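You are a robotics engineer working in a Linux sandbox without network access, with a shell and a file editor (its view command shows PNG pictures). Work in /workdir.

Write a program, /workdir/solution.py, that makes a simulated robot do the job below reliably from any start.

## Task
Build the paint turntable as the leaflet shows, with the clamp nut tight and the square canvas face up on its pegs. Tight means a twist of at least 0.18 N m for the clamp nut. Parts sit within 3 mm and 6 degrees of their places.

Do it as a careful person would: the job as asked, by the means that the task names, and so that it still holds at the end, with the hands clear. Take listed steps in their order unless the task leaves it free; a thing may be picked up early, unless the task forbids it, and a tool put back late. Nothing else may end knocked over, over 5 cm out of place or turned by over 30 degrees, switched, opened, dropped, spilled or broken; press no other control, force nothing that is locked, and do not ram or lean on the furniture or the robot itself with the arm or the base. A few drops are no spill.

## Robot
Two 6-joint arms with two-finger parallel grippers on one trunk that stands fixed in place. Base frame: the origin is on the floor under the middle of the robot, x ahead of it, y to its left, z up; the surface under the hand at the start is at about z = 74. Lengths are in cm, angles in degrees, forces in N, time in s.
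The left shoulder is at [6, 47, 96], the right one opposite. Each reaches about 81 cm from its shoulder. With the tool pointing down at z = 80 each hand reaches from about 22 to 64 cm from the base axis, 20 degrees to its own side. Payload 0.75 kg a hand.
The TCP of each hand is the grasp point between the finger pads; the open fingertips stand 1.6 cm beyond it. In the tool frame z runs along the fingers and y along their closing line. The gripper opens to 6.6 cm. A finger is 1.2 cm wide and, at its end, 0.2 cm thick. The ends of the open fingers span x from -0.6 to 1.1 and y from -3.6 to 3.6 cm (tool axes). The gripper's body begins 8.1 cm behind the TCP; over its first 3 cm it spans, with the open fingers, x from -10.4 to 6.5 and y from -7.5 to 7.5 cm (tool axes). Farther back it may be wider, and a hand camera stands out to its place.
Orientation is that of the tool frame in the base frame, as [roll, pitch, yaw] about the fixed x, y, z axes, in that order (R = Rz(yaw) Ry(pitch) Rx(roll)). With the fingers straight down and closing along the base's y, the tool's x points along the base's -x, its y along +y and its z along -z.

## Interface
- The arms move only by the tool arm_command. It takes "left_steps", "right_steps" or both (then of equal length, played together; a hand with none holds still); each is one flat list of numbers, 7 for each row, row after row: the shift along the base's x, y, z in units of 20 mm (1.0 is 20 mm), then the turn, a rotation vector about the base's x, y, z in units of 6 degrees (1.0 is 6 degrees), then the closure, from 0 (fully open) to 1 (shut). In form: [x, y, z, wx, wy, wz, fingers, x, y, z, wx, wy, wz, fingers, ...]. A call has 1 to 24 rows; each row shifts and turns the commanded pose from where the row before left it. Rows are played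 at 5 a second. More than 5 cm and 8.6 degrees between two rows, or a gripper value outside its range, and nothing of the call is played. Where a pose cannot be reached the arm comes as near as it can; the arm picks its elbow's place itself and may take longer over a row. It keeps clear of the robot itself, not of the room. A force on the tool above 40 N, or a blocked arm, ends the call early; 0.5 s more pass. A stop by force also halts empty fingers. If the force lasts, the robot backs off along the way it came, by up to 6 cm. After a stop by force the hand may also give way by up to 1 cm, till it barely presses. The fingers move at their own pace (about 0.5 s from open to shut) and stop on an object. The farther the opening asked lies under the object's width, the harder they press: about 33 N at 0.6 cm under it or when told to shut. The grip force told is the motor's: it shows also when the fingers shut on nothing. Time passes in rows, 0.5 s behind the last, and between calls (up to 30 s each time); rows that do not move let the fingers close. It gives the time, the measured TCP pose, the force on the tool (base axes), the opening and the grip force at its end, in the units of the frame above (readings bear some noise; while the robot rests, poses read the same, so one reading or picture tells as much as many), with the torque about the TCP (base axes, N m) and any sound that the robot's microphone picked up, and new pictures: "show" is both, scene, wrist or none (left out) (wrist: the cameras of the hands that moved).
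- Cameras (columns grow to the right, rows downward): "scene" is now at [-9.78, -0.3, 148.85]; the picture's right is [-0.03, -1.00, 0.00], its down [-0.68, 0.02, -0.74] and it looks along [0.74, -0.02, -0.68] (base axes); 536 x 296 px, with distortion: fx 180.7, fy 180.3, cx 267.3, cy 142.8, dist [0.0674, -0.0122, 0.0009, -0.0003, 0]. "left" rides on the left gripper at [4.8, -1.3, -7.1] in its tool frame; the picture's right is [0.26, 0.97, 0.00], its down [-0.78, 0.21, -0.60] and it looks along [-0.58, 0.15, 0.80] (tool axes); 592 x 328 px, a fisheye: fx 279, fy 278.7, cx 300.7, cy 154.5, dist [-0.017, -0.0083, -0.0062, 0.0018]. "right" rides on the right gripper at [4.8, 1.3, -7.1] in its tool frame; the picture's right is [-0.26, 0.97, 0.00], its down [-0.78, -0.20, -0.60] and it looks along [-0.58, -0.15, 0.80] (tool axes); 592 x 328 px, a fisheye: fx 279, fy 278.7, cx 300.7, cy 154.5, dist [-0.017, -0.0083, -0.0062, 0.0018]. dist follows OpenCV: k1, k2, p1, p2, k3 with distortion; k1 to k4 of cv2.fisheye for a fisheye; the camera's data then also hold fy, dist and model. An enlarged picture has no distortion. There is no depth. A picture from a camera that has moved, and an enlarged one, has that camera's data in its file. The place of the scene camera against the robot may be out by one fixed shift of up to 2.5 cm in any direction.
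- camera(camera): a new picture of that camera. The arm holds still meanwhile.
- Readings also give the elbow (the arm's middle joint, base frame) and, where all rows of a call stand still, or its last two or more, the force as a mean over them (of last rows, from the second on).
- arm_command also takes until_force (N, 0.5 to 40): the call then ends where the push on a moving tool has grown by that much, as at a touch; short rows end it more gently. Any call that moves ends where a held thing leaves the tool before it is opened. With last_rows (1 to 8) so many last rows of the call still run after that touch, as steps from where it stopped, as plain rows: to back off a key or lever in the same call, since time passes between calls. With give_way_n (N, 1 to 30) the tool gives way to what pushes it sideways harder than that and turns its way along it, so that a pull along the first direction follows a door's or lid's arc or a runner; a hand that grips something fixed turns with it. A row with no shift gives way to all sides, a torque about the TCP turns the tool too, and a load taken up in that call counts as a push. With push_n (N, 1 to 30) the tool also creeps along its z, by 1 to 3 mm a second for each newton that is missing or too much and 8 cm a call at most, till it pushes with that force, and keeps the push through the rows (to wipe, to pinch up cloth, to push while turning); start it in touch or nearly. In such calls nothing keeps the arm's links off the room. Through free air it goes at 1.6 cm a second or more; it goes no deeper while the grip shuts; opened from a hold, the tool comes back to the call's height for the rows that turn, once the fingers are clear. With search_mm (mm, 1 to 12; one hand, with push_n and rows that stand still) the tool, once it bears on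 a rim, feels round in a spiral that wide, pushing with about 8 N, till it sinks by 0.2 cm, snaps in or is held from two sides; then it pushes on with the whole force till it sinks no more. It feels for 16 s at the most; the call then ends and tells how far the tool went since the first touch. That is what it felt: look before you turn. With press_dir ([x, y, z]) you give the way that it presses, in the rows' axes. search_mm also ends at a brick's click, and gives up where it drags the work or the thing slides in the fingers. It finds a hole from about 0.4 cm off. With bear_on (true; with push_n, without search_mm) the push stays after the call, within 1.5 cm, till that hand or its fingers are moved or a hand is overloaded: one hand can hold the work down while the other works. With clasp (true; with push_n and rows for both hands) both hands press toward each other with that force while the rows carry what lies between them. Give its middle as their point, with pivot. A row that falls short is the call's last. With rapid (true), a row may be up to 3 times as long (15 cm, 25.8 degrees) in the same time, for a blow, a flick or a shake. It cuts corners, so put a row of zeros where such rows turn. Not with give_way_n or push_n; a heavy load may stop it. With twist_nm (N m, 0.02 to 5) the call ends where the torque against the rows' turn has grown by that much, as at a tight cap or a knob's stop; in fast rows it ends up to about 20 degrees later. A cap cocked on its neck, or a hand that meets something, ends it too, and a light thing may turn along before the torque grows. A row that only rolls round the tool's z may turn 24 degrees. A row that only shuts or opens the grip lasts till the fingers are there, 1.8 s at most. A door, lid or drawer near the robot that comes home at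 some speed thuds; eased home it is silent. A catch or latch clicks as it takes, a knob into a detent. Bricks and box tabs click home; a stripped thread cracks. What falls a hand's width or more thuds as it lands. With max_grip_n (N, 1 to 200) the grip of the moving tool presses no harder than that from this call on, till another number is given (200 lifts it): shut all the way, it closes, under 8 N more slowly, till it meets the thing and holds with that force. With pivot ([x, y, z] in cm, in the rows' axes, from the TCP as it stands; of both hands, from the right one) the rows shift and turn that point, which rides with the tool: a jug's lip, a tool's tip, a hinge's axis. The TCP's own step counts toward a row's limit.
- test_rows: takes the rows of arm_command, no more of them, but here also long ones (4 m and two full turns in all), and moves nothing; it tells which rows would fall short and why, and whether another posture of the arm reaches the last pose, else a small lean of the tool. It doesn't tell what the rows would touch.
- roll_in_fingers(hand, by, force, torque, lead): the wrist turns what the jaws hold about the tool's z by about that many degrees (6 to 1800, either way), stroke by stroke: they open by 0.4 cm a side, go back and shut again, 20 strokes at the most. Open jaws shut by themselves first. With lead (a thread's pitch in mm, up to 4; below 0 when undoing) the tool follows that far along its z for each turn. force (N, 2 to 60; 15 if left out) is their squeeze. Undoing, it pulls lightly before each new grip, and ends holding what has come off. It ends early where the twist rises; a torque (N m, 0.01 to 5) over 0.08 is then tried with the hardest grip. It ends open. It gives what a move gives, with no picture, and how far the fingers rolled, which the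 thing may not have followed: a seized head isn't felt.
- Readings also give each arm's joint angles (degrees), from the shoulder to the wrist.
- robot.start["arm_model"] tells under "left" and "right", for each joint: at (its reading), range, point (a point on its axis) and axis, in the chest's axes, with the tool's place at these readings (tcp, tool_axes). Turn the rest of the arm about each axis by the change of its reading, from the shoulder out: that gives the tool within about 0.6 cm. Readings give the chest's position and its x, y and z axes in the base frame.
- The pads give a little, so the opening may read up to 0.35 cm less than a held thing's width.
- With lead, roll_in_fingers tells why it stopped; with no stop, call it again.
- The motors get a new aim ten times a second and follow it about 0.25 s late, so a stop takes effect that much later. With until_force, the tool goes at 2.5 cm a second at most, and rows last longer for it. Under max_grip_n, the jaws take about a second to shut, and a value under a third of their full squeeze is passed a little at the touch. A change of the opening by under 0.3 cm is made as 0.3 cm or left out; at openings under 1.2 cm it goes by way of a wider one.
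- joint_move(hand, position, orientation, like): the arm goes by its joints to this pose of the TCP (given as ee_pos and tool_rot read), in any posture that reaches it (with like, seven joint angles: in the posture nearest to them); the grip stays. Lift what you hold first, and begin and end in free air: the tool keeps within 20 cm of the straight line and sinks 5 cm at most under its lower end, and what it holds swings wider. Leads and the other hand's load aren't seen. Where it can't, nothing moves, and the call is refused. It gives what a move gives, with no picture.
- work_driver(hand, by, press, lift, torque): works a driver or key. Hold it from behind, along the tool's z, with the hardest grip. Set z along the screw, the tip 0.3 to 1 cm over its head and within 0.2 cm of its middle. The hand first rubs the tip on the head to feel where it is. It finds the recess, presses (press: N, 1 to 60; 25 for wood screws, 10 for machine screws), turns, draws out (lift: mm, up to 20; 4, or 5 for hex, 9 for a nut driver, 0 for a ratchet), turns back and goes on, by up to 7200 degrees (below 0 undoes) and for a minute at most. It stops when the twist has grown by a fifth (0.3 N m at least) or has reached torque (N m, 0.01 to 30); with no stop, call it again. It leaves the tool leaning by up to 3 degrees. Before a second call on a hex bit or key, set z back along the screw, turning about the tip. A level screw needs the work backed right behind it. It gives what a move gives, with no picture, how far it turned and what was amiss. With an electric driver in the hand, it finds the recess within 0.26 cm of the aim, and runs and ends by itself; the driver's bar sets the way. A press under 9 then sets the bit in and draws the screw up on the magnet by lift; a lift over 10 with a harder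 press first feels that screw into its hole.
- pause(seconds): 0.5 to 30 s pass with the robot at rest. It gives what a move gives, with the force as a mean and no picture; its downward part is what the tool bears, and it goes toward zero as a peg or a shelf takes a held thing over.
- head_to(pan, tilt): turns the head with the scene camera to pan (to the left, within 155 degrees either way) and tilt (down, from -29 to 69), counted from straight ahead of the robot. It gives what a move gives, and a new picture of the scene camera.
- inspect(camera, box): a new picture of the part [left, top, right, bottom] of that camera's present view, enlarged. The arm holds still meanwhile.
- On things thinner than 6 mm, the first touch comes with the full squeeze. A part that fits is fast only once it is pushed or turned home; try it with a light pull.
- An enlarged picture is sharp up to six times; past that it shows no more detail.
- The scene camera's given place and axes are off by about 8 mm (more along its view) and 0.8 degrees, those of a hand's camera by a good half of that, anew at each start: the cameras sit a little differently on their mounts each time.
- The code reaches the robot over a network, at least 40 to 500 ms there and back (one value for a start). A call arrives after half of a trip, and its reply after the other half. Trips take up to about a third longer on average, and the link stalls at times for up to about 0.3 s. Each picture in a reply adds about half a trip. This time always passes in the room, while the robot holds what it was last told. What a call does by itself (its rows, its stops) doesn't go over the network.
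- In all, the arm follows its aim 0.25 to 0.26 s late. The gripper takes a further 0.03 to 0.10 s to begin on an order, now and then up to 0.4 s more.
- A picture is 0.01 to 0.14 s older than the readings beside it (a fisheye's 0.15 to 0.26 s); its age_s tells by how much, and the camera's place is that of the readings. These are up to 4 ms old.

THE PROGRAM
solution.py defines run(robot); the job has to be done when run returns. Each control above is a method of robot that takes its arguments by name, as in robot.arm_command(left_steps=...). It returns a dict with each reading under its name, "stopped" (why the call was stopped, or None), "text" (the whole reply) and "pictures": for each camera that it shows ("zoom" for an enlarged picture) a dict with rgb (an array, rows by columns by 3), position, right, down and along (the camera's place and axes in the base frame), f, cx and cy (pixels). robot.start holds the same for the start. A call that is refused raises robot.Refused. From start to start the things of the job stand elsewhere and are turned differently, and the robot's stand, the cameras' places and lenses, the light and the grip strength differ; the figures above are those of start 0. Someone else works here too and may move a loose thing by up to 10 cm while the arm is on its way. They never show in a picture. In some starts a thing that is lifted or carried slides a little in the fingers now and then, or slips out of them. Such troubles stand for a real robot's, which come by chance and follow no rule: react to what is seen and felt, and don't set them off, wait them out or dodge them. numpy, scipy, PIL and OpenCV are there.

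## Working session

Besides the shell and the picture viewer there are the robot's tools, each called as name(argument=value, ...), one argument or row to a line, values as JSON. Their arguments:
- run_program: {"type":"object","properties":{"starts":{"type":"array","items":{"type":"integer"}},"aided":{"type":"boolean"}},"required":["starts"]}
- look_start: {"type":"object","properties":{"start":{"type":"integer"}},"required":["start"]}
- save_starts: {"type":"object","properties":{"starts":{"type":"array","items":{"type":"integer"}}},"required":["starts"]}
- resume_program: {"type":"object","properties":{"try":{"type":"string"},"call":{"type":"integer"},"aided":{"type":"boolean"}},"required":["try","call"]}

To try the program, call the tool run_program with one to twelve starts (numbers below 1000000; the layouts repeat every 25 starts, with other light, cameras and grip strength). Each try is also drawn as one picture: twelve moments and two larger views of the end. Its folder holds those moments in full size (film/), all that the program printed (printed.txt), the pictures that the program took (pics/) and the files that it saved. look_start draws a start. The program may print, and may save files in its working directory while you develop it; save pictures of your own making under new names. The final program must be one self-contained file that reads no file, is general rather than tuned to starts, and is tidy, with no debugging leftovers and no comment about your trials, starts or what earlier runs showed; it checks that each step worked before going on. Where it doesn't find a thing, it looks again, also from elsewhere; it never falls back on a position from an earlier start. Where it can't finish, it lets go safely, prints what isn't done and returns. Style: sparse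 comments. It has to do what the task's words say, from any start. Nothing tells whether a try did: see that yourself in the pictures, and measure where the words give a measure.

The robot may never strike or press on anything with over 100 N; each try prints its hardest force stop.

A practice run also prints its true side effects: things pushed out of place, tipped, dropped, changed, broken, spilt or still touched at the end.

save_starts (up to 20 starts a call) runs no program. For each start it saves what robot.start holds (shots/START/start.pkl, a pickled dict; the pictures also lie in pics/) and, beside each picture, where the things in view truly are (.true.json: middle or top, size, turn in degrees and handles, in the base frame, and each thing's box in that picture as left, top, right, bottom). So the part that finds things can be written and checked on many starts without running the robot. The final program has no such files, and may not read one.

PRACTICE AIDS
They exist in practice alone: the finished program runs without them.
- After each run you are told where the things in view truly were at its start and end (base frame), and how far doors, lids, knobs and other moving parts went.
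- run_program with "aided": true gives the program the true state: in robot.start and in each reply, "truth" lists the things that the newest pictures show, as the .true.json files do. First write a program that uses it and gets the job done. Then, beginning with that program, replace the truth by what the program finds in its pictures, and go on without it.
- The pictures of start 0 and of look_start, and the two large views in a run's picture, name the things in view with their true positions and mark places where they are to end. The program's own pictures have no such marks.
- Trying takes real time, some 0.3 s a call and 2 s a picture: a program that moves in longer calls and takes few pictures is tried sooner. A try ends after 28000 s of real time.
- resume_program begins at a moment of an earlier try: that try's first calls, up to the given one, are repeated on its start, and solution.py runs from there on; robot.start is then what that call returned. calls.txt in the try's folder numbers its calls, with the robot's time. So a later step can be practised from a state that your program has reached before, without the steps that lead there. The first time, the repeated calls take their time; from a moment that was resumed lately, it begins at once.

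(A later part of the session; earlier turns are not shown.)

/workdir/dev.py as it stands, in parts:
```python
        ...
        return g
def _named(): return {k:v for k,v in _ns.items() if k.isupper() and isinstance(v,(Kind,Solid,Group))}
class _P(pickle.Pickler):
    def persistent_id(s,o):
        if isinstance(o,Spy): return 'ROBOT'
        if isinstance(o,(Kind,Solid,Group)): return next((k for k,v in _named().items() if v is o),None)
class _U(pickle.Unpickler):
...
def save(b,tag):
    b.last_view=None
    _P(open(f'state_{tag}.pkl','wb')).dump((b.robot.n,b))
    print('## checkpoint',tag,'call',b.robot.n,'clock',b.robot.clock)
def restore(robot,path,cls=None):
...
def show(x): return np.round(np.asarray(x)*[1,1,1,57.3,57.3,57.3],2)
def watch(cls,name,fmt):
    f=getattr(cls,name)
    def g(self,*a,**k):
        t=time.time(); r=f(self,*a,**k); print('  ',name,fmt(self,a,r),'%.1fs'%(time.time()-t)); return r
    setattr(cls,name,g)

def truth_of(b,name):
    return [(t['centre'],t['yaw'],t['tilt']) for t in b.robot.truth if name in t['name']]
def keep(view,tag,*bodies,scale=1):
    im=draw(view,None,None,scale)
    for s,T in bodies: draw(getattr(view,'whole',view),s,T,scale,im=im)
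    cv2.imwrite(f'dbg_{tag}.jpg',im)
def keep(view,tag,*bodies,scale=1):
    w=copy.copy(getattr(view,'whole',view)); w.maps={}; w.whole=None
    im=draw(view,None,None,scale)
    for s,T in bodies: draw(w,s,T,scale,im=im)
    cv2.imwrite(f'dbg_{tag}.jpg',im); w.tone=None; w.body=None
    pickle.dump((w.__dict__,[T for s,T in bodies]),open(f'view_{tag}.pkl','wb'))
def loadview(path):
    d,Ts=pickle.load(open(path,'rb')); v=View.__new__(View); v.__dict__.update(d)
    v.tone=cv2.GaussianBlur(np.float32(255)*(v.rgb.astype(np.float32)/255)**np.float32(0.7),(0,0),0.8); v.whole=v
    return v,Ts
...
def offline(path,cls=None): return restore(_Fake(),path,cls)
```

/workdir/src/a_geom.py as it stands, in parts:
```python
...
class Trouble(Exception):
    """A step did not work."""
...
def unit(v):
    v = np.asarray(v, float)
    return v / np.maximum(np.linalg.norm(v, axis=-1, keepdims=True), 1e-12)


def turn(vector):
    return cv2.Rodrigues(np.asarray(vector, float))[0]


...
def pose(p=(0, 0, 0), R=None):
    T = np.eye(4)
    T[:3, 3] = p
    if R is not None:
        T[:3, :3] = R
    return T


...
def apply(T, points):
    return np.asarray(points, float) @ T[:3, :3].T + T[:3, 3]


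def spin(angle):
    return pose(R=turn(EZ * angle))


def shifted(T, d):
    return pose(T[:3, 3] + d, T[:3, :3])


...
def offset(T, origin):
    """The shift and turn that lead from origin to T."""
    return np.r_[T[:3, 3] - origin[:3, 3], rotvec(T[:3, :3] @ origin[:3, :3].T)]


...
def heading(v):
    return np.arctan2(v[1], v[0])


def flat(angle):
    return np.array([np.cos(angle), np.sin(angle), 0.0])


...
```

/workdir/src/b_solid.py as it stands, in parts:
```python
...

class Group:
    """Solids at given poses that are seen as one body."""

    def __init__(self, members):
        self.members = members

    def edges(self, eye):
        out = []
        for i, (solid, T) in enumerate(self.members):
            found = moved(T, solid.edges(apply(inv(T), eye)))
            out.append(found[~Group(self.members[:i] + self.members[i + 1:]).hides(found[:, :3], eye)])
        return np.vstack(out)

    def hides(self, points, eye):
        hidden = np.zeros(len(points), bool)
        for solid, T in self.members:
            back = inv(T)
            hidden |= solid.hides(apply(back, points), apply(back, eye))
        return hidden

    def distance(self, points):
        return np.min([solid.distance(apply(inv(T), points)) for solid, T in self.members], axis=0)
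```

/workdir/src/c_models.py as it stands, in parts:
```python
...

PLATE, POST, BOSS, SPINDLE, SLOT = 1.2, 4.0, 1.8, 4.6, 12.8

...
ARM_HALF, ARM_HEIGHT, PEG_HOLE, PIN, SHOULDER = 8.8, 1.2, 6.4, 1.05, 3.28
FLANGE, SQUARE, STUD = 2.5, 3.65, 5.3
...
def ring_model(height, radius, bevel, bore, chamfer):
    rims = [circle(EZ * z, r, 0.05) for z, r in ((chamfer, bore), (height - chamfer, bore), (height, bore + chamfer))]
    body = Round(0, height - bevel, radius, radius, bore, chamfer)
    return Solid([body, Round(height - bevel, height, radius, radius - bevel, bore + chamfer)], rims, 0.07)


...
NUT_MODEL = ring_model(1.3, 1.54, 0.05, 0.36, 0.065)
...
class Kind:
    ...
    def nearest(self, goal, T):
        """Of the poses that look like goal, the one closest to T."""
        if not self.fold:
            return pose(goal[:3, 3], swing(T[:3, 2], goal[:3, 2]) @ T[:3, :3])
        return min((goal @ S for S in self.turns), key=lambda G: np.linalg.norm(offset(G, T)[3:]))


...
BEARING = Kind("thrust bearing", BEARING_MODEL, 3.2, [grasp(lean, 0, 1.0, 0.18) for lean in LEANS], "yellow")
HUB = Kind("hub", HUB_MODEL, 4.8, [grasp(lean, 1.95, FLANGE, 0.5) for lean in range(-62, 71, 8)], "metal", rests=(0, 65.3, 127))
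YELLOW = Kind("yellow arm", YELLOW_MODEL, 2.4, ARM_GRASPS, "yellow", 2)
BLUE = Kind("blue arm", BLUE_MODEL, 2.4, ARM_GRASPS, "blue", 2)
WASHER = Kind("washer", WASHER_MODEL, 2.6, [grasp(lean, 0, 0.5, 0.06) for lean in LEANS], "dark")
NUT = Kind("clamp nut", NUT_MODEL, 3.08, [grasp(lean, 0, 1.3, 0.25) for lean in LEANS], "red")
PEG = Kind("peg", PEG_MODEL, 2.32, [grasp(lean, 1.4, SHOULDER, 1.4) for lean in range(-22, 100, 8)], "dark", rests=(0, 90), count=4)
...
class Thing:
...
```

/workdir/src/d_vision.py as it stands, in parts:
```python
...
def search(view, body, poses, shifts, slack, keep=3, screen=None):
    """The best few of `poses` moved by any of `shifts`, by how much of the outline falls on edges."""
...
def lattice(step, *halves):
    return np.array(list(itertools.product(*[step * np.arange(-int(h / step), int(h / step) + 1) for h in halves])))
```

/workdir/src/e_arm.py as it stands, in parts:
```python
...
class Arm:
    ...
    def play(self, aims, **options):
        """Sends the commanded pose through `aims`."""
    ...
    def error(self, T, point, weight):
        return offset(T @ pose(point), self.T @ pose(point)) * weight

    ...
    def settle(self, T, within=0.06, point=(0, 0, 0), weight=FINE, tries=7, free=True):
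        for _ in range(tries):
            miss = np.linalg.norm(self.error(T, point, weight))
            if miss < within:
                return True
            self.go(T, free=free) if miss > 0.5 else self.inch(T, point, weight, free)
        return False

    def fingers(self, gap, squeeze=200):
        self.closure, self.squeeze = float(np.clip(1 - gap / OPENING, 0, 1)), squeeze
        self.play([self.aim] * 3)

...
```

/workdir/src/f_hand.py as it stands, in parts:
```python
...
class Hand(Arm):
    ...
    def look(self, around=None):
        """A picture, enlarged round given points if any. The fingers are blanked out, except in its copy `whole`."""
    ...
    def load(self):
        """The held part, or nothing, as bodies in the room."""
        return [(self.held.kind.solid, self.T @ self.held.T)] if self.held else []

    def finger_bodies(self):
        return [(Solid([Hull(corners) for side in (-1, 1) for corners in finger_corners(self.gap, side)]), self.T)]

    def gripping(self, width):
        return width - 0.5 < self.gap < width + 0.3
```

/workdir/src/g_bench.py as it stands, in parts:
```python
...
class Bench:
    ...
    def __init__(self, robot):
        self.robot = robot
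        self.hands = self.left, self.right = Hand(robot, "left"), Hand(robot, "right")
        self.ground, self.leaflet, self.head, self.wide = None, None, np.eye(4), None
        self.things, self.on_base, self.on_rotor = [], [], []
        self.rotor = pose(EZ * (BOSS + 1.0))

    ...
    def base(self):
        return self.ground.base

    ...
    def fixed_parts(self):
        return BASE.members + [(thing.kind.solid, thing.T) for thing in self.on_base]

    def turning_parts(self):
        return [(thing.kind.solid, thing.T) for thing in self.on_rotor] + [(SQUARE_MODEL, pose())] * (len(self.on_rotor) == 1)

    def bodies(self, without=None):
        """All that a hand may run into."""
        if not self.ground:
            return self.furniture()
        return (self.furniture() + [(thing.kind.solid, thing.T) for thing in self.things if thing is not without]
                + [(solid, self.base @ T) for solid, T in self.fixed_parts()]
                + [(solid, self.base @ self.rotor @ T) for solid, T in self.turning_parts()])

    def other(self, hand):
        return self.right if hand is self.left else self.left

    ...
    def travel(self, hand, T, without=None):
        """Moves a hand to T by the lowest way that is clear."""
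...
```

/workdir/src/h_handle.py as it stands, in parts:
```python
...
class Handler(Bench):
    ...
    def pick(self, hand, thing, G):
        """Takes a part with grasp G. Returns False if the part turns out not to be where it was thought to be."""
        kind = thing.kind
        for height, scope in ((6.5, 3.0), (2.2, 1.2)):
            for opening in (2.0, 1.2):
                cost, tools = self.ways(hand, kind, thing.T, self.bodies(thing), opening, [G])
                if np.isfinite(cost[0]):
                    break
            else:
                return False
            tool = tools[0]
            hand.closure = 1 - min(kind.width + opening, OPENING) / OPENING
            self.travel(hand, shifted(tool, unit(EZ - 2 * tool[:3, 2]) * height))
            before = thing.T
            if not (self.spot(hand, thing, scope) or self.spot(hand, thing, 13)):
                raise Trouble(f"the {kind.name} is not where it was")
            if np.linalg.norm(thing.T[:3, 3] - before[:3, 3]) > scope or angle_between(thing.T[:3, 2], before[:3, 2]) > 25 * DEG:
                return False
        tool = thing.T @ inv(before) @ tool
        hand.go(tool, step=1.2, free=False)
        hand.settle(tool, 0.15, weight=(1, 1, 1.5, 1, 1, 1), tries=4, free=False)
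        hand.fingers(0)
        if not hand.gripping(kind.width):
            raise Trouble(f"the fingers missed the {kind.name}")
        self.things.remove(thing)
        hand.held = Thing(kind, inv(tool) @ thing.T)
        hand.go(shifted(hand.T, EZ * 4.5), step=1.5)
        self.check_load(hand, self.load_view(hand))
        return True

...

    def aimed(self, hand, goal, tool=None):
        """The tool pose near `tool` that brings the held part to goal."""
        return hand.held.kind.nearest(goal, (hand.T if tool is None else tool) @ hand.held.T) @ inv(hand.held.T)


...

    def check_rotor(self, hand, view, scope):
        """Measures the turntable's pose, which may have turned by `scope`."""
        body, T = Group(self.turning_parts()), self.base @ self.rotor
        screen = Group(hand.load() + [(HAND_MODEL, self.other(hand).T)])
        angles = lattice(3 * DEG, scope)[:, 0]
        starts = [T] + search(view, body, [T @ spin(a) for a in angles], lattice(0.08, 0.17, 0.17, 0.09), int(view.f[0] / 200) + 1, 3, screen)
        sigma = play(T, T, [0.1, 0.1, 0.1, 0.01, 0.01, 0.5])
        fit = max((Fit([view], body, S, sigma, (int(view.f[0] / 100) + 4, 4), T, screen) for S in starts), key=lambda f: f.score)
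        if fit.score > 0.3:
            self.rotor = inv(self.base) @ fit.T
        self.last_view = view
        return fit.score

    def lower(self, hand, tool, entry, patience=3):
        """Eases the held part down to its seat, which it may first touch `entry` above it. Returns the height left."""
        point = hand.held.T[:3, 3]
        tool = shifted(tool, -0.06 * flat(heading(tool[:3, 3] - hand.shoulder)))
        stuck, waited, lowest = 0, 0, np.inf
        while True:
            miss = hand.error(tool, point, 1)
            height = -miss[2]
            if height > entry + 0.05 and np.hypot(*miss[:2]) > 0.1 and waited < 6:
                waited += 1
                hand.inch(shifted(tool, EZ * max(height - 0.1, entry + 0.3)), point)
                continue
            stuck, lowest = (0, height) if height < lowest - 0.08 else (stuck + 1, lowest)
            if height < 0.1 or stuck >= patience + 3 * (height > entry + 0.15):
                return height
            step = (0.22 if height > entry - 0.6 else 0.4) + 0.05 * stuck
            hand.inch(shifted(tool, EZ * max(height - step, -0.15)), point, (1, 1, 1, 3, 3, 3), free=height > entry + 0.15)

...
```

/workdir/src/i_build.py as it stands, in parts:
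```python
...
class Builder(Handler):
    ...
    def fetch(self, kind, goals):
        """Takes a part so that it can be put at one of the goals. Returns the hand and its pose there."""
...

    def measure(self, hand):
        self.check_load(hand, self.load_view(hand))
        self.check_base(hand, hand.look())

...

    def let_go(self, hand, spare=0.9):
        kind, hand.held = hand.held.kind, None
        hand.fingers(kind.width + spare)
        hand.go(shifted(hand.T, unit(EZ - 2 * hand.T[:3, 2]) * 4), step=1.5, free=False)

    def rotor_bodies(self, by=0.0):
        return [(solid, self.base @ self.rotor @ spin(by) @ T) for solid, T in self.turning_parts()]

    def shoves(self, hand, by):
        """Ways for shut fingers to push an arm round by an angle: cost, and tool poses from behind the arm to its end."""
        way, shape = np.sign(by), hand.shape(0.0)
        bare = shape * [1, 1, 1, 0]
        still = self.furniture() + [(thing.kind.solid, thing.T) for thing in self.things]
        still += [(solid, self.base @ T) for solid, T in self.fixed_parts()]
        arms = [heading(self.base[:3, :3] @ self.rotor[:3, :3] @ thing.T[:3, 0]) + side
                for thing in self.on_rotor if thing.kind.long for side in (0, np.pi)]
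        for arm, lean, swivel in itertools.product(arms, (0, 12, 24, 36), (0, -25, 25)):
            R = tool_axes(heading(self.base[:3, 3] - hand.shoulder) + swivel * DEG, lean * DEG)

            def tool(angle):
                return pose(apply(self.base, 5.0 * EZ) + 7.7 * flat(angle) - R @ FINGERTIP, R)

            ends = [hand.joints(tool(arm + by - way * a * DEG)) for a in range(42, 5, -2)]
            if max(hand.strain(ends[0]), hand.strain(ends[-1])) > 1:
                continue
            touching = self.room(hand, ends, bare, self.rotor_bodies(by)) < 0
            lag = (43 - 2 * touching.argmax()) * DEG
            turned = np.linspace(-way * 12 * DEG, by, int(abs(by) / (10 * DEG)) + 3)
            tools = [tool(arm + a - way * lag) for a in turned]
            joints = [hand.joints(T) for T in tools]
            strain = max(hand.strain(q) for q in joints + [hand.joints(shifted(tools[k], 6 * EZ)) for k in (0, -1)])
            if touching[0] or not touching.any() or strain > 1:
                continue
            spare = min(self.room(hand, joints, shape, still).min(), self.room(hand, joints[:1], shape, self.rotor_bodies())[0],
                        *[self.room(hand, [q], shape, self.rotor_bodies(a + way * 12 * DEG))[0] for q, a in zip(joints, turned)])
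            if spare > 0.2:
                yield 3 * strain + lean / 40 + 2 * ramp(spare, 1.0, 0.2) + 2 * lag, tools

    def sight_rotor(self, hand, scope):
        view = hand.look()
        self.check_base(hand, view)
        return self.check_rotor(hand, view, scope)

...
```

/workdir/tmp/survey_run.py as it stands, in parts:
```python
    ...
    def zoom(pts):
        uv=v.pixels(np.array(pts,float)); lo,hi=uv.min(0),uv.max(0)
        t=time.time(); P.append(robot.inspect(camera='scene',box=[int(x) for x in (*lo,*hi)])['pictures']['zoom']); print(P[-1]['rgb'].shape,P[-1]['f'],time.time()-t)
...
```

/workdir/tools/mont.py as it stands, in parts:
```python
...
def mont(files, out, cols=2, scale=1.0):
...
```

View /workdir/tmp/m.png

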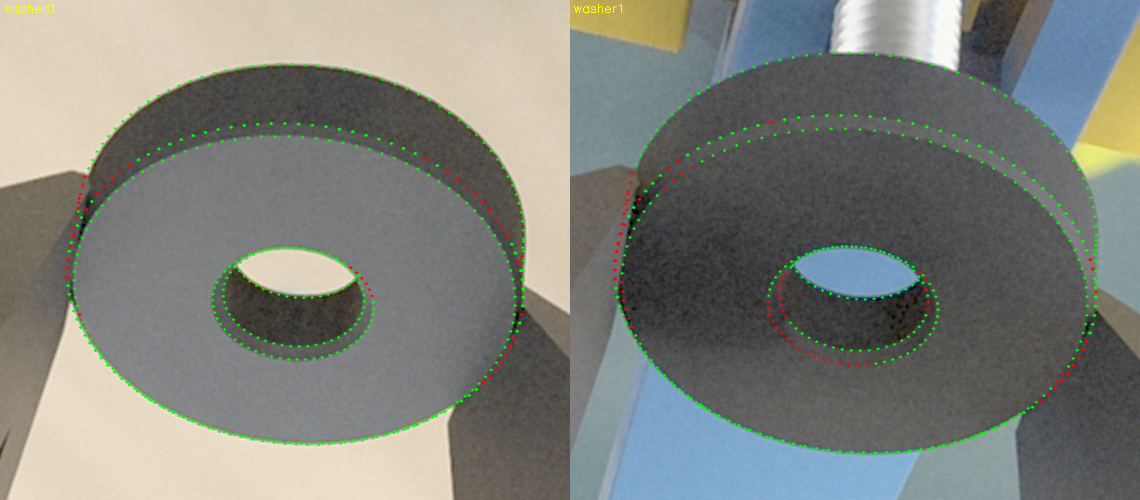

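```bash
cd /workdir && python3 - <<'E'
s=open('src/h_handle.py').read()
a=s.index("        hand.go(tool, step=1.2, free=False)"); b=s.index("    def aimed(")
s=s[:a]+'''        hand.go(tool, step=1.2)
        hand.settle(tool, 0.15, weight=(1, 1, 1.5, 1, 1, 1), tries=5)
        hand.fingers(0)
        if not hand.gripping(kind.width):
            raise Trouble(f"the fingers missed the {kind.name}")
        self.things.remove(thing)
        hand.held = Thing(kind, inv(tool) @ thing.T)
        hand.go(shifted(hand.T, EZ * 4.5), step=1.5)
        self.check_load(hand, [self.load_view(hand)])
        return True

    def load_view(self, hand):
        return hand.look(None if hand.held.kind.long else apply(hand.T @ hand.held.T, hand.held.kind.solid.bounds.corners * 1.3))

    def check_load(self, hand, views, screen=()):
        """Measures how the held part sits in the fingers."""
        kind, T, views = hand.held.kind, hand.T @ hand.held.T, [view.whole for view in views]
        if not hand.gripping(kind.width):
            hand.held = None
            raise Trouble(f"the {kind.name} slipped out of the fingers")
        screen = Group(hand.finger_bodies() + list(screen))
        pad = hand.T @ pose([0.2, 0, 1.1])
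        starts = [pad @ pose(R=turn(EY * a * DEG)) @ inv(pad) @ T for a in (-16, -8, 0, 8, 16)]
        starts = [T] + search(views[0], kind.solid, starts, lattice(0.1, 0.7, 0, 0.7) @ pad[:3, :3].T, int(views[0].f[0] / 150) + 1, 3, screen)
        sigma = play(pad, T, [0.4, 0.04, 0.4, 0.025, 0.2, 0.025])
        fit = max((Fit(views, kind.solid, S, sigma, (int(views[0].f[0] / 70) + 4, 4), T, screen) for S in starts), key=lambda f: f.score)
        hand.held = Thing(kind, inv(hand.T) @ fit.T, fit.score)
        self.last_view = views[-1]
        return fit.score

    def check_base(self, hand, views, scope=0.3):
        """Measures the base's pose as this hand finds it."""
        body = Group(self.fixed_parts())
        screen = Group(hand.load() + self.rotor_bodies())
        starts = [self.base] + search(views[0], body, [self.base], lattice(0.15, *[scope] * 3), 3, 2, screen)
        sigma = [0.4, 0.4, 0.4, 0.015, 0.015, 0.015]
        fit = max((Fit(views[:1], body, T, sigma, (8, 4), self.base, screen) for T in starts), key=lambda f: f.score)
        if fit.score > 0.4:
            self.ground.base = Fit(views, body, fit.T, sigma, (8, 4), self.base, screen).T if len(views) > 1 else fit.T
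        return fit.score

    def check_rotor(self, hand, views, scope):
        """Measures the turntable's pose, which may have turned by `scope`."""
        body, T = Group(self.turning_parts()), self.base @ pose(EZ * HUB_SEAT) @ spin(heading(self.rotor[:3, 0]))
        screen = Group(hand.load() + [(HAND_MODEL, self.other(hand).T)])
        turned = [T @ spin(a) for a in lattice(3 * DEG, scope)[:, 0]]
        starts = [T] + search(views[0], body, turned, lattice(0.1, 0.11, 0.11, 0.11), int(views[0].f[0] / 200) + 1, 3, screen)
        sigma = play(T, T, [0.06, 0.06, 0.04, 0.008, 0.008, 0.5])
        reaches = (int(views[-1].f[0] / 100) + 4, 4)
        fit = max((Fit(views, body, S, sigma, reaches, T, screen) for S in starts), key=lambda f: f.score)
        if fit.score > 0.3:
            self.rotor = inv(self.base) @ fit.T
        self.last_view = views[-1]
        return fit.score

'''+s[b:]
a=s.index("    def check_rotor(self, hand, view, scope)"); b=s.index("    def lower(")
s=s[:a]+s[b:]
open('src/h_handle.py','w').write(s)
s=open('src/c_models.py').read()
s=s.replace("PLATE, POST, BOSS, SPINDLE, SLOT = 1.2, 4.0, 1.8, 4.6, 12.8","PLATE, POST, BOSS, HUB_SEAT, SPINDLE, SLOT = 1.2, 4.0, 1.8, 2.8, 4.6, 12.8")
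s+='''

class Seat:
    """Where a part belongs, on the turntable or on the base.

    So far above the seat the part may first touch (`entry`), has to be in line (`catch`), and may be let go (`safe`).
    """

    def __init__(self, kind, T, entry, catch, safe, turning=True):
        self.kind, self.T, self.entry, self.catch, self.safe, self.turning = kind, T, entry, catch, safe, turning


BEARING_SEAT = Seat(BEARING, pose(EZ * BOSS), 2.8, 2.8, 2.68, False)
HUB_PLACE = Seat(HUB, pose(EZ * HUB_SEAT), 1.8, 1.8, 1.0, False)
YELLOW_SEATS = [Seat(YELLOW, pose(EZ * FLANGE) @ spin(k * np.pi / 2), 2.8, 1.15, 0.7) for k in range(2)]
BLUE_SEAT = Seat(BLUE, pose(EZ * FLANGE) @ spin(np.pi / 2), 2.2, 0.58, 0.3)
WASHER_SEAT = Seat(WASHER, pose(EZ * (FLANGE + ARM_HEIGHT)), 1.6, 1.6, 1.1)
NUT_SEAT = Seat(NUT, pose(EZ * (FLANGE + ARM_HEIGHT + 0.5)), 1.1, 1.1, 1.0)
PEG_SEATS = [Seat(PEG, spin(k * np.pi / 2) @ pose([PEG_HOLE, 0, FLANGE + ARM_HEIGHT - PIN]), PIN, PIN, 0.6) for k in range(4)]
'''
open('src/c_models.py','w').write(s)
s=open('src/g_bench.py').read()
s=s.replace("pose(EZ * (BOSS + 1.0))","pose(EZ * HUB_SEAT)")
s=s.replace('''    def bodies(self, without=None):''','''    def rotor_bodies(self, by=0.0):
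        return [(solid, self.base @ self.rotor @ spin(by) @ T) for solid, T in self.turning_parts()]

    def bodies(self, without=None):''')
s=s.replace('''                + [(solid, self.base @ T) for solid, T in self.fixed_parts()]
                + [(solid, self.base @ self.rotor @ T) for solid, T in self.turning_parts()])''','''                + [(solid, self.base @ T) for solid, T in self.fixed_parts()] + self.rotor_bodies())''')
open('src/g_bench.py','w').write(s)
s=open('src/i_build.py').read()
a=s.index("    def measure("); b=s.index("    def let_go(")
s=s[:a]+'''    def place_of(self, seat):
        return self.base @ self.rotor @ seat.T if seat.turning else self.base @ seat.T

    def measure(self, hand, seat):
        """Measures the held part and its seat in the same pictures."""
        kind, T = hand.held.kind, hand.T @ hand.held.T
        mouth = apply(self.place_of(seat), EZ * seat.catch)
        part = lattice(1.8, 1.8, 1.8, 0) + kind.middle if kind.long else kind.solid.bounds.corners * 1.2
        wide, near = hand.look(), hand.look(np.vstack([apply(T, part), mouth + lattice(1.5, 1.5, 1.5, 0)]))
        self.check_load(hand, [wide, near] if kind.long else [near], self.rotor_bodies())
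        self.check_base(hand, [wide] if seat.turning else [wide, near])
        if seat.turning:
            self.check_rotor(hand, [near] if len(self.on_rotor) == 1 else [wide, near], 10 * DEG)
        self.last_view = near

    def insert(self, hand, seat, tool):
        """Sets the held part into its seat, lifting it and aiming anew whenever it lands on the rim."""
        tool = self.aimed(hand, self.place_of(seat), tool)
        self.travel(hand, shifted(tool, EZ * (seat.entry + 1.4)))
        self.measure(hand, seat)
        tool = self.aimed(hand, self.place_of(seat), tool)
        if seat.entry > seat.catch:
            hand.settle(shifted(tool, EZ * (seat.entry + 0.5)), 0.14, hand.held.T[:3, 3])
            self.lower(hand, shifted(tool, EZ * (seat.catch + 0.45)), seat.entry - seat.catch - 0.45)
        for attempt in range(12):
            if attempt or seat.entry == seat.catch:
                hand.settle(shifted(tool, EZ * (seat.catch + 0.45)), 0.12, hand.held.T[:3, 3])
            self.measure(hand, seat)
            self.note('hover', hand, seat)
            tool = self.aimed(hand, self.place_of(seat), tool)
            self.lower(hand, shifted(tool, flat(2.4 * attempt) * 0.035 * np.sqrt(attempt) * (attempt > 1)), seat.catch)
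            self.measure(hand, seat)
            self.note('low', hand, seat)
            tool = self.aimed(hand, self.place_of(seat), tool)
            height = -hand.error(tool, hand.held.T[:3, 3], 1)[2]
            if height < seat.safe:
                return height
        raise Trouble(f"the {seat.kind.name} does not go in")

    def note(self, *what):
        pass

'''+s[b:]
a=s.index("    def rotor_bodies("); b=s.index("    def shoves(")
s=s[:a]+s[b:]
s=s.replace('''        view = hand.look()
        self.check_base(hand, view)
        return self.check_rotor(hand, view, scope)''','''        views = [hand.look()]
        self.check_base(hand, views)
        return self.check_rotor(hand, views, scope)''')
open('src/i_build.py','w').write(s)
s=open('dev.py').read()
s=s.replace("isinstance(v,(Kind,Solid,Group))","isinstance(v,(Kind,Solid,Group,Seat))").replace("isinstance(o,(Kind,Solid,Group))","isinstance(o,(Kind,Solid,Group,Seat))")
open('dev.py','w').write(s)
E
cat > head.py <<'E'
import sys,time; sys.path.insert(0,'/workdir')
from dev import *
TRUE={'thrust bearing':'bearing','hub':'hub','yellow arm':'arm','blue arm':'arm','washer':'washer','clamp nut':'nut','peg':'peg','canvas':'square canvas','wall':'wall'}
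def note(b,tag,h,seat):
    T=h.T@h.held.T; G=seat.kind.nearest(b.place_of(seat),T)
    tr=[t for t in truth_of(b,TRUE[seat.kind.name]) if np.linalg.norm(t[0]-T[:3,3])<12]
    print(' *',b.robot.n,tag,seat.kind.name,show(offset(T,G)),'%.2f'%h.held.score,'gap',h.gap,tr)
    keep(b.last_view,f'{b.robot.n}_{tag}',(seat.kind.solid,T),(Group(b.turning_parts()),b.base@b.rotor) if seat.turning else (Group(b.fixed_parts()),b.base))
Builder.note=note
def spy(inch=True):
    watch(Handler,'check_load',lambda s,a,r:'%.2f'%r+str(show(offset(a[0].held.T,pose()))))
    watch(Handler,'check_base',lambda s,a,r:'%.2f'%r+str(show(offset(s.base,s.ground.board))))
    watch(Handler,'check_rotor',lambda s,a,r:'%.2f'%r+str(show(offset(s.rotor,pose()))))
    watch(Handler,'spot',lambda s,a,r:str(r)+' %.2f'%a[1].score+str(a[1].T[:3,3]))
    if inch: watch(Arm,'inch',lambda s,a,r:str(show(s.error(a[0],a[1] if len(a)>1 else (0,0,0),-1)))+str(s.T[2,3].round(2)))
E
cat > solution.py <<'E'
import sys; sys.path.insert(0,'/workdir')
from head import *
def run(robot):
    b=restore(robot,'/workdir/runs/044_start0/state_turned.pkl',Builder); spy()
    for seat in (BLUE_SEAT,WASHER_SEAT):
        h,tool=b.fetch(seat.kind,[b.place_of(seat)])
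        print('left',b.insert(h,seat,tool))
        b.let_go(h); b.on_rotor.append(Thing(seat.kind,seat.T)); b.sight_rotor(h,10*DEG); print(truth_of(b,'arm'),truth_of(b,'washer'))
        save(b,seat.kind.name[:4])
    seat=NUT_SEAT
    h,tool=b.fetch(seat.kind,[b.place_of(seat)]); keep(b.last_view,'nut0',(NUT_MODEL,h.T@h.held.T)); print(h.gap); b.tool=tool; save(b,'nutheld')
E
```

```text
(no output)
```

resume_program(
  try="044_start0",
  call=237,
  aided=true,
)

```text
start 0: the program crashed; ended at 619 s after 114 calls; force stops 0; side effects: none; picture: runs/045_start0/film.png
truly, at the start (base frame, cm): thrust bearing middle [30.4, 17.9, 75.4], turned 171.0 degrees; turntable hub middle [40.3, 24.5, 77.5], turned -90.0 degrees; turntable arm middle [51.3, 28.6, 75.5], turned -80.0 degrees; turntable arm middle [56.8, 26.0, 75.5], turned -90.0 degrees; thick washer middle [43.8, 15.3, 75.1], turned 20.0 degrees; canvas peg middle [40.2, 19.5, 77.0], turned -88.0 degrees; canvas peg middle [61.5, 31.9, 77.0], turned -167.0 degrees; canvas peg middle [48.7, 14.2, 77.0], turned -155.0 degrees; canvas peg middle [29.1, 27.6, 77.0], turned 117.0 degrees; square canvas middle [45.8, -41.6, 82.5], turned -90.0 degrees; splash wall middle [45.8, -21.9, 80.4], turned 0.0 degrees; splash wall middle [45.8, -26.4, 80.4], turned 0.0 degrees; splash wall middle [45.8, -30.9, 80.4], turned 0.0 degrees; splash wall middle [45.8, -35.4, 80.4], turned 0.0 degrees; clamp nut middle [63.6, 27.0, 75.2], turned 63.0 degrees; turntable base middle [45.8, -4.0, 77.2], turned -90.0 degrees
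truly, at the end (base frame, cm): thrust bearing middle [45.8, -4.0, 77.2], turned 135.0 degrees; turntable hub middle [45.8, -4.0, 80.3], turned 131.0 degrees; turntable arm middle [45.8, -4.1, 80.8], turned -141.0 degrees; turntable arm middle [45.8, -4.1, 80.8], turned -50.0 degrees; thick washer middle [43.6, 15.0, 75.1], turned 30.0 degrees; canvas peg middle [43.2, 19.7, 76.1], turned -101.0 degrees; canvas peg middle [61.5, 31.9, 77.0], turned -167.0 degrees; canvas peg middle [48.7, 14.2, 77.0], turned -156.0 degrees; canvas peg middle [29.1, 27.6, 77.0], turned 117.0 degrees; square canvas middle [45.8, -41.6, 82.5], turned -90.0 degrees; splash wall middle [45.8, -21.8, 80.4], turned 0.0 degrees; splash wall middle [45.8, -26.3, 80.4], turned 0.0 degrees; splash wall middle [45.8, -30.8, 80.4], turned 0.0 degrees; splash wall middle [45.8, -35.3, 80.4], turned 0.0 degrees; clamp nut middle [63.7, 27.0, 75.2], turned 63.0 degrees
-0.15] 0.4s
   check_rotor 0.85[-0.06 -0.1   2.86  0.15 -0.86 40.64] 0.3s
[([45.8, -4.1, 80.8], -141.0, 0), ([45.8, -4.1, 80.8], -50.0, 0)] [([43.8, 15.3, 75.1], 20.0, 0)]
## checkpoint blue call 271 clock 449.4
plan 3.237493106282143 left 34.328489551293586 [-0.47  0.    1.86]
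   spot True 0.70[43.53 15.35 75.73] 1.2s
   spot True 0.69[43.49 16.16 75.49] 1.0s
   inch [ 0.03 -0.24  0.15  1.02  0.02  0.66]77.5 4.9s
   inch [ 0.09 -0.24  0.12  1.56 -0.29  0.38]77.47 4.6s
   inch [ 0.11 -0.17  0.1   1.92 -0.27  0.26]77.45 4.4s
   inch [ 0.06  0.15  0.04  2.62 -0.34 -0.69]77.39 4.6s
   inch [ 0.36 -0.06  0.22  1.62 -1.09 -0.51]77.57 2.8s
the fingers missed the washer
plan 3.2213433453259936 left 34.328489551293586 [-0.47  0.    1.86]
   spot True 0.69[43.39 15.42 75.62] 1.0s
   spot True 0.69[43.52 16.13 75.5 ] 1.0s
   inch [ 0.1   0.08  0.08  0.11 -0.46  0.84]77.44 4.1s
   inch [-0.02  0.02  0.06  0.53 -0.45  0.77]77.43 4.1s
the fingers missed the washer
plan 2.3843677637545335 left 34.328489551293586 [-0.47  0.    1.86]
   spot True 0.68[43.57 16.21 75.58] 1.4s
   spot True 0.55[43.49 16.24 75.49] 1.1s
   inch [ 0.14  0.05  0.02 -1.18 -0.19  0.03]77.37 1.1s
   inch [-0.02  0.11 -0.01 -1.01  0.14 -0.31]77.34 1.1s
the fingers missed the washer
plan 2.3872380649183316 left 34.328489551293586 [-0.47  0.    1.86]
   spot True 0.68[43.45 15.92 75.61] 1.2s
   spot True 0.60[43.34 15.94 75.48] 1.3s
   inch [0.04 0.12 0.05 0.24 0.03 0.15]77.39 0.9s
the fingers missed the washer
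plan 2.3891222307784763 left 34.328489551293586 [-0.47  0.    1.86]
   spot True 0.68[43.33 15.93 75.59] 1.2s
   spot True 0.65[43.25 15.87 75.51] 1.0s
   inch [ 0.   -0.14  0.02 -0.57 -0.36  0.07]77.39 1.0s
the fingers missed the washer
plan 2.390325430185145 left 34.328489551293586 [-0.47  0.    1.86]
   spot True 0.68[43.44 15.89 75.61] 1.3s
   spot True 0.62[43.34 15.9  75.49] 1.2s
   inch [ 0.05  0.04  0.06 -0.71 -0.05  0.16]77.41 1.0s
the fingers missed the washer
Traceback (most recent call last):
  File "solution.py", line 6, in run
    h,tool=b.fetch(seat.kind,[b.place_of(seat)])
           ~~~~~~~^^^^^^^^^^^^^^^^^^^^^^^^^^^^^^
  File "/workdir/src/i_build.py", line 29, in fetch
    raise Trouble(f"the {kind.name} cannot be taken")
dev.Trouble: the washer cannot be taken
```

```bash
cd /workdir && head -50 runs/045_start0/printed.txt | cut -c1-170; ls runs/045_start0/ ; python3 - <<'E'
import sys; sys.path.insert(0,'/workdir')
from dev import *
r='runs/045_start0/'
z=sorted(glob.glob(r+'pics/*zoom.png'))
mont(sorted(glob.glob(r+'dbg_*'))+z[3:5],'tmp/m.png',4,0.8)
E
```

```text
plan 2.24395565885161 left 17.684417064975502 [-4.68  0.    2.01]
   spot True 0.70[56.51 26.34 74.86] 1.0s
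   spot True 0.77[56.53 26.32 74.88] 0.9s
   inch [-0.05 -0.    0.   -0.48 -0.2  -0.06]76.91 5.4s
   check_load 0.87[ -3.85   0.03   3.4  177.02  -0.93 -28.59] 0.2s
   check_load 0.76[  -3.88    0.02    3.31 -177.6     1.2    28.92] 0.2s
   check_base 0.73[ 0.09 -0.19  0.1   0.14 -0.02  0.11] 0.3s
   check_rotor 0.92[ 0.04 -0.06  2.82 -0.   -0.1  40.45] 0.2s
   inch [ 0.03 -0.11 -0.03 -0.45  0.11 -0.28]84.87 1.4s
   inch [ 0.05  0.18 -0.05  0.4   0.2  -0.1 ]84.78 1.4s
   inch [ 0.01  0.08  0.05  0.07  0.3  -0.01]84.8 1.6s
   inch [ 0.06 -0.02  0.23 -0.22  0.09 -0.03]84.78 1.4s
   inch [-0.04 -0.06  0.06 -0.38  0.09 -0.43]84.56 1.5s
   inch [-0.02 -0.02  0.1  -0.56  0.15  0.04]84.43 1.4s
   inch [-0.14  0.11 -0.22 -0.43  0.07 -0.26]84.0 1.4s
   inch [-0.03 -0.07  0.14 -1.13 -0.37 -0.24]83.84 1.4s
   inch [-0.08 -0.02  0.07 -1.1  -0.34 -0.25]83.7 1.4s
   inch [-0.15  0.13 -0.5  -0.65 -0.1  -0.23]82.84 2.7s
   check_load 0.81[  -3.91    0.02    3.35 -177.49    0.97   28.99] 0.2s
   check_base 0.72[ 0.13 -0.25  0.1   0.02 -0.19  0.14] 0.3s
   check_rotor 0.56[ 0.05 -0.01  2.83 -0.31 -0.3  40.69] 0.2s
 * 262 hover blue arm [-0.17  0.14  0.62 -0.32  0.46 -0.65] 0.81 gap 2.3 [([45.8, -4.0, 80.8], -140.0, 0), ([45.7, -3.9, 81.4], -50.0, 1)]
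   inch [-0.03 -0.01  0.09 -1.09  0.04 -0.29]82.65 6.5s
   inch [-0.01 -0.02 -0.09 -1.42 -0.49 -0.39]82.29 5.9s
   inch [-0.05  0.05  0.16 -0.45  0.29 -0.25]82.33 5.0s
   inch [ 0.02 -0.09  0.2  -1.25 -0.02 -0.21]82.2 5.2s
   check_load 0.79[  -3.85    0.04    3.33 -177.39    0.86   29.42] 0.3s
   check_base 0.73[ 0.11 -0.2   0.09  0.25 -0.09  0.11] 0.3s
   check_rotor 0.56[ 0.04  0.01  2.81 -0.08  0.05 40.22] 0.2s
 * 268 low blue arm [-0.06 -0.03  0.08 -1.36 -0.33  0.23] 0.79 gap 2.3 [([45.8, -4.0, 80.8], -140.0, 1), ([45.8, -4.0, 80.8], -49.0, 1)]
left 0.08419456830655747
   check_base 0.68[ 0.21 -0.1   0.07  0.01  0.05 -0.15] 0.4s
   check_rotor 0.85[-0.06 -0.1   2.86  0.15 -0.86 40.64] 0.3s
[([45.8, -4.1, 80.8], -141.0, 0), ([45.8, -4.1, 80.8], -50.0, 0)] [([43.8, 15.3, 75.1], 20.0, 0)]
## checkpoint blue call 271 clock 449.4
plan 3.237493106282143 left 34.328489551293586 [-0.47  0.    1.86]
   spot True 0.70[43.53 15.35 75.73] 1.2s
   spot True 0.69[43.49 16.16 75.49] 1.0s
   inch [ 0.03 -0.24  0.15  1.02  0.02  0.66]77.5 4.9s
   inch [ 0.09 -0.24  0.12  1.56 -0.29  0.38]77.47 4.6s
   inch [ 0.11 -0.17  0.1   1.92 -0.27  0.26]77.45 4.4s
   inch [ 0.06  0.15  0.04  2.62 -0.34 -0.69]77.39 4.6s
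   inch [ 0.36 -0.06  0.22  1.62 -1.09 -0.51]77.57 2.8s
the fingers missed the washer
plan 3.2213433453259936 left 34.328489551293586 [-0.47  0.    1.86]
   spot True 0.69[43.39 15.42 75.62] 1.0s
   spot True 0.69[43.52 16.13 75.5 ] 1.0s
   inch [ 0.1   0.08  0.08  0.11 -0.46  0.84]77.44 4.1s
   inch [-0.02  0.02  0.06  0.53 -0.45  0.77]77.43 4.1s
the fingers missed the washer
calls.txt
dbg_262_hover.jpg
dbg_268_low.jpg
film
film.png
pics
printed.txt
solution.py
state_blue.pkl
view_262_hover.pkl
view_268_low.pkl
```

View /workdir/tmp/m.png

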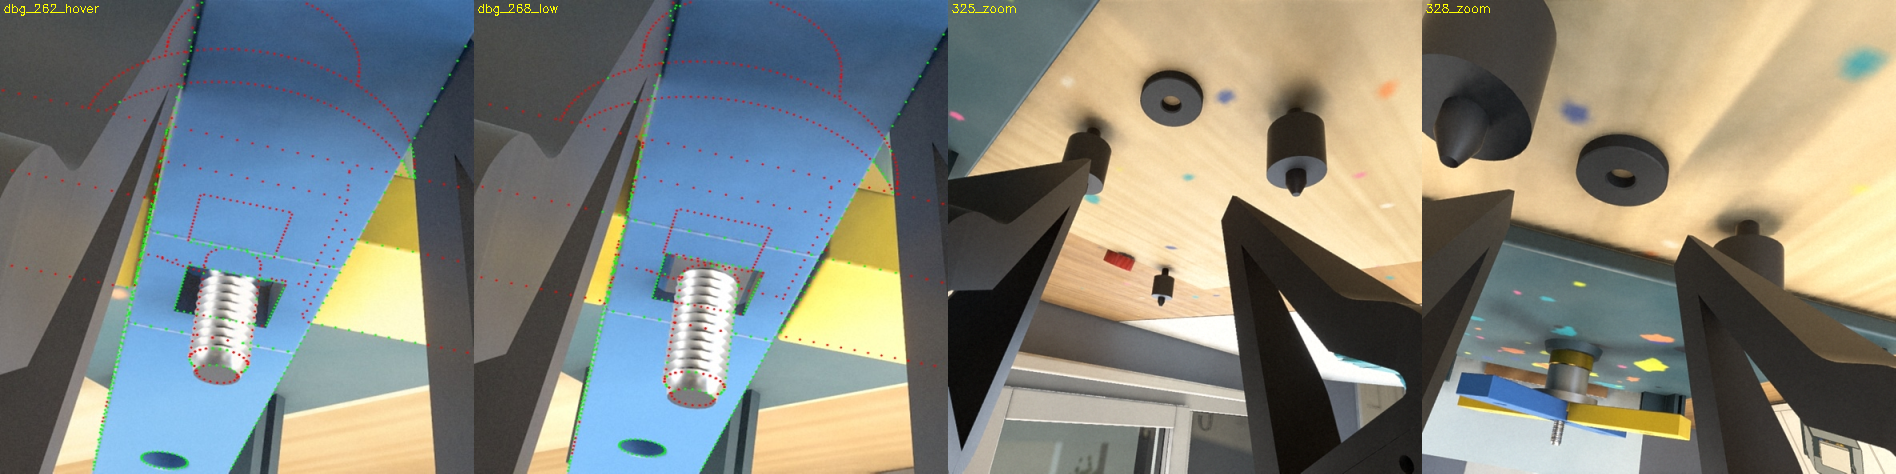

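```bash
cd /workdir && python3 - <<'E'
s=open('src/b_solid.py').read()
s=s.replace('''class Group:''','''class Squashed:
    """A solid pressed together along its y."""

    def __init__(self, solid, share):
        self.solid, self.scale = solid, np.array([1, share, 1])

    def edges(self, eye):
        return self.solid.edges(eye / self.scale) * np.tile(self.scale, 2)


class Group:''')
open('src/b_solid.py','w').write(s)
E
cat > tmp/v1.py <<'E'
import sys; sys.path.insert(0,'/workdir')
from dev import *
r='runs/044_start0/'
b=offline(r+'state_washerhover.pkl'); h=b.left; ims=[]
for t in ('washer0','washer1'):
  v,Ts=loadview(r+f'view_{t}.pkl')
  Th=v.T[:3,3]; ty=h.T[:3,1] if t=='washer1' else None
  for sx,bore,hh in ((1,.43,.5),(1.02,.43,.5),(1.04,.43,.5),(0.97,.43,.5),(0.93,.43,.5),(1,.42,.5),(1,.44,.5),(1,.43,.48),(1,.43,.52)):
    M=Squashed(ring_model(hh,1.4,0.05,bore,0.06),0.93); M.scale[0]=sx
    right=v.T[:3,0]; yaw=heading(h.T[:3,1])-np.pi/2 if t=='washer1' else heading(unit(right))-np.pi/2+0.25*0
    best=None
    for dy in ((0,) if t=='washer1' else (-.3,0,.3)):
      for k in (.4,.6,.8):
        F=Fit([v],M,pose(Ts[0][:3,3]+k*unit(v.T[:3,3]-Ts[0][:3,3]),turn(EZ*(yaw+dy))),[.5,.5,.5,.1,.1,.01],(10,5,3))
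        if best is None or F.score>best.score: best=F
    F=best
    print(t,sx,bore,hh,'%.3f'%F.score,(inv(h.T)@F.T)[:3,3],np.linalg.norm(F.T[:3,3]-v.T[:3,3]).round(2),np.degrees(F.T[:2,2]))
E
python3 tmp/v1.py
```

```text
washer0 1 0.43 0.5 0.704 [17.44 11.27  0.85] 10.98 [-0.45 -1.17]
washer0 1.02 0.43 0.5 0.687 [17.45 11.27  0.86] 10.99 [ 0.3  -0.76]
washer0 1.04 0.43 0.5 0.673 [17.45 11.27  0.86] 11.0 [ 1.07 -0.36]
washer0 0.97 0.43 0.5 0.732 [17.42 11.24  0.83] 10.94 [-1.65 -1.74]
washer0 0.93 0.43 0.5 0.716 [17.39 11.19  0.79] 10.87 [-3.42 -2.51]
washer0 1 0.42 0.5 0.658 [17.44 11.27  0.85] 10.98 [-0.46 -1.17]
washer0 1 0.44 0.5 0.692 [17.45 11.28  0.86] 11.0 [-0.46 -1.23]
washer0 1 0.43 0.48 0.727 [17.43 11.25  0.82] 10.95 [-0.35 -1.14]
washer0 1 0.43 0.52 0.632 [17.48 11.38  0.94] 11.13 [-3.82  0.07]
washer1 1 0.43 0.5 0.658 [0.53 0.03 1.99] 10.98 [-0.09 -2.1 ]
washer1 1.02 0.43 0.5 0.633 [0.53 0.03 2.01] 10.99 [ 0.33 -2.84]
washer1 1.04 0.43 0.5 0.614 [0.53 0.03 2.01] 11.0 [ 0.77 -3.6 ]
washer1 0.97 0.43 0.5 0.686 [0.54 0.02 1.96] 10.94 [-0.71 -0.91]
washer1 0.93 0.43 0.5 0.661 [0.56 0.01 1.91] 10.89 [-1.66  0.78]
washer1 1 0.42 0.5 0.634 [0.53 0.03 2.  ] 10.98 [-0.03 -2.01]
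washer1 1 0.44 0.5 0.650 [0.53 0.03 1.99] 10.98 [-0.1  -2.14]
washer1 1 0.43 0.48 0.673 [0.54 0.02 1.95] 10.93 [-0.01 -2.24]
washer1 1 0.43 0.52 0.632 [0.53 0.03 2.02] 11.0 [-0.16 -2.  ]
```

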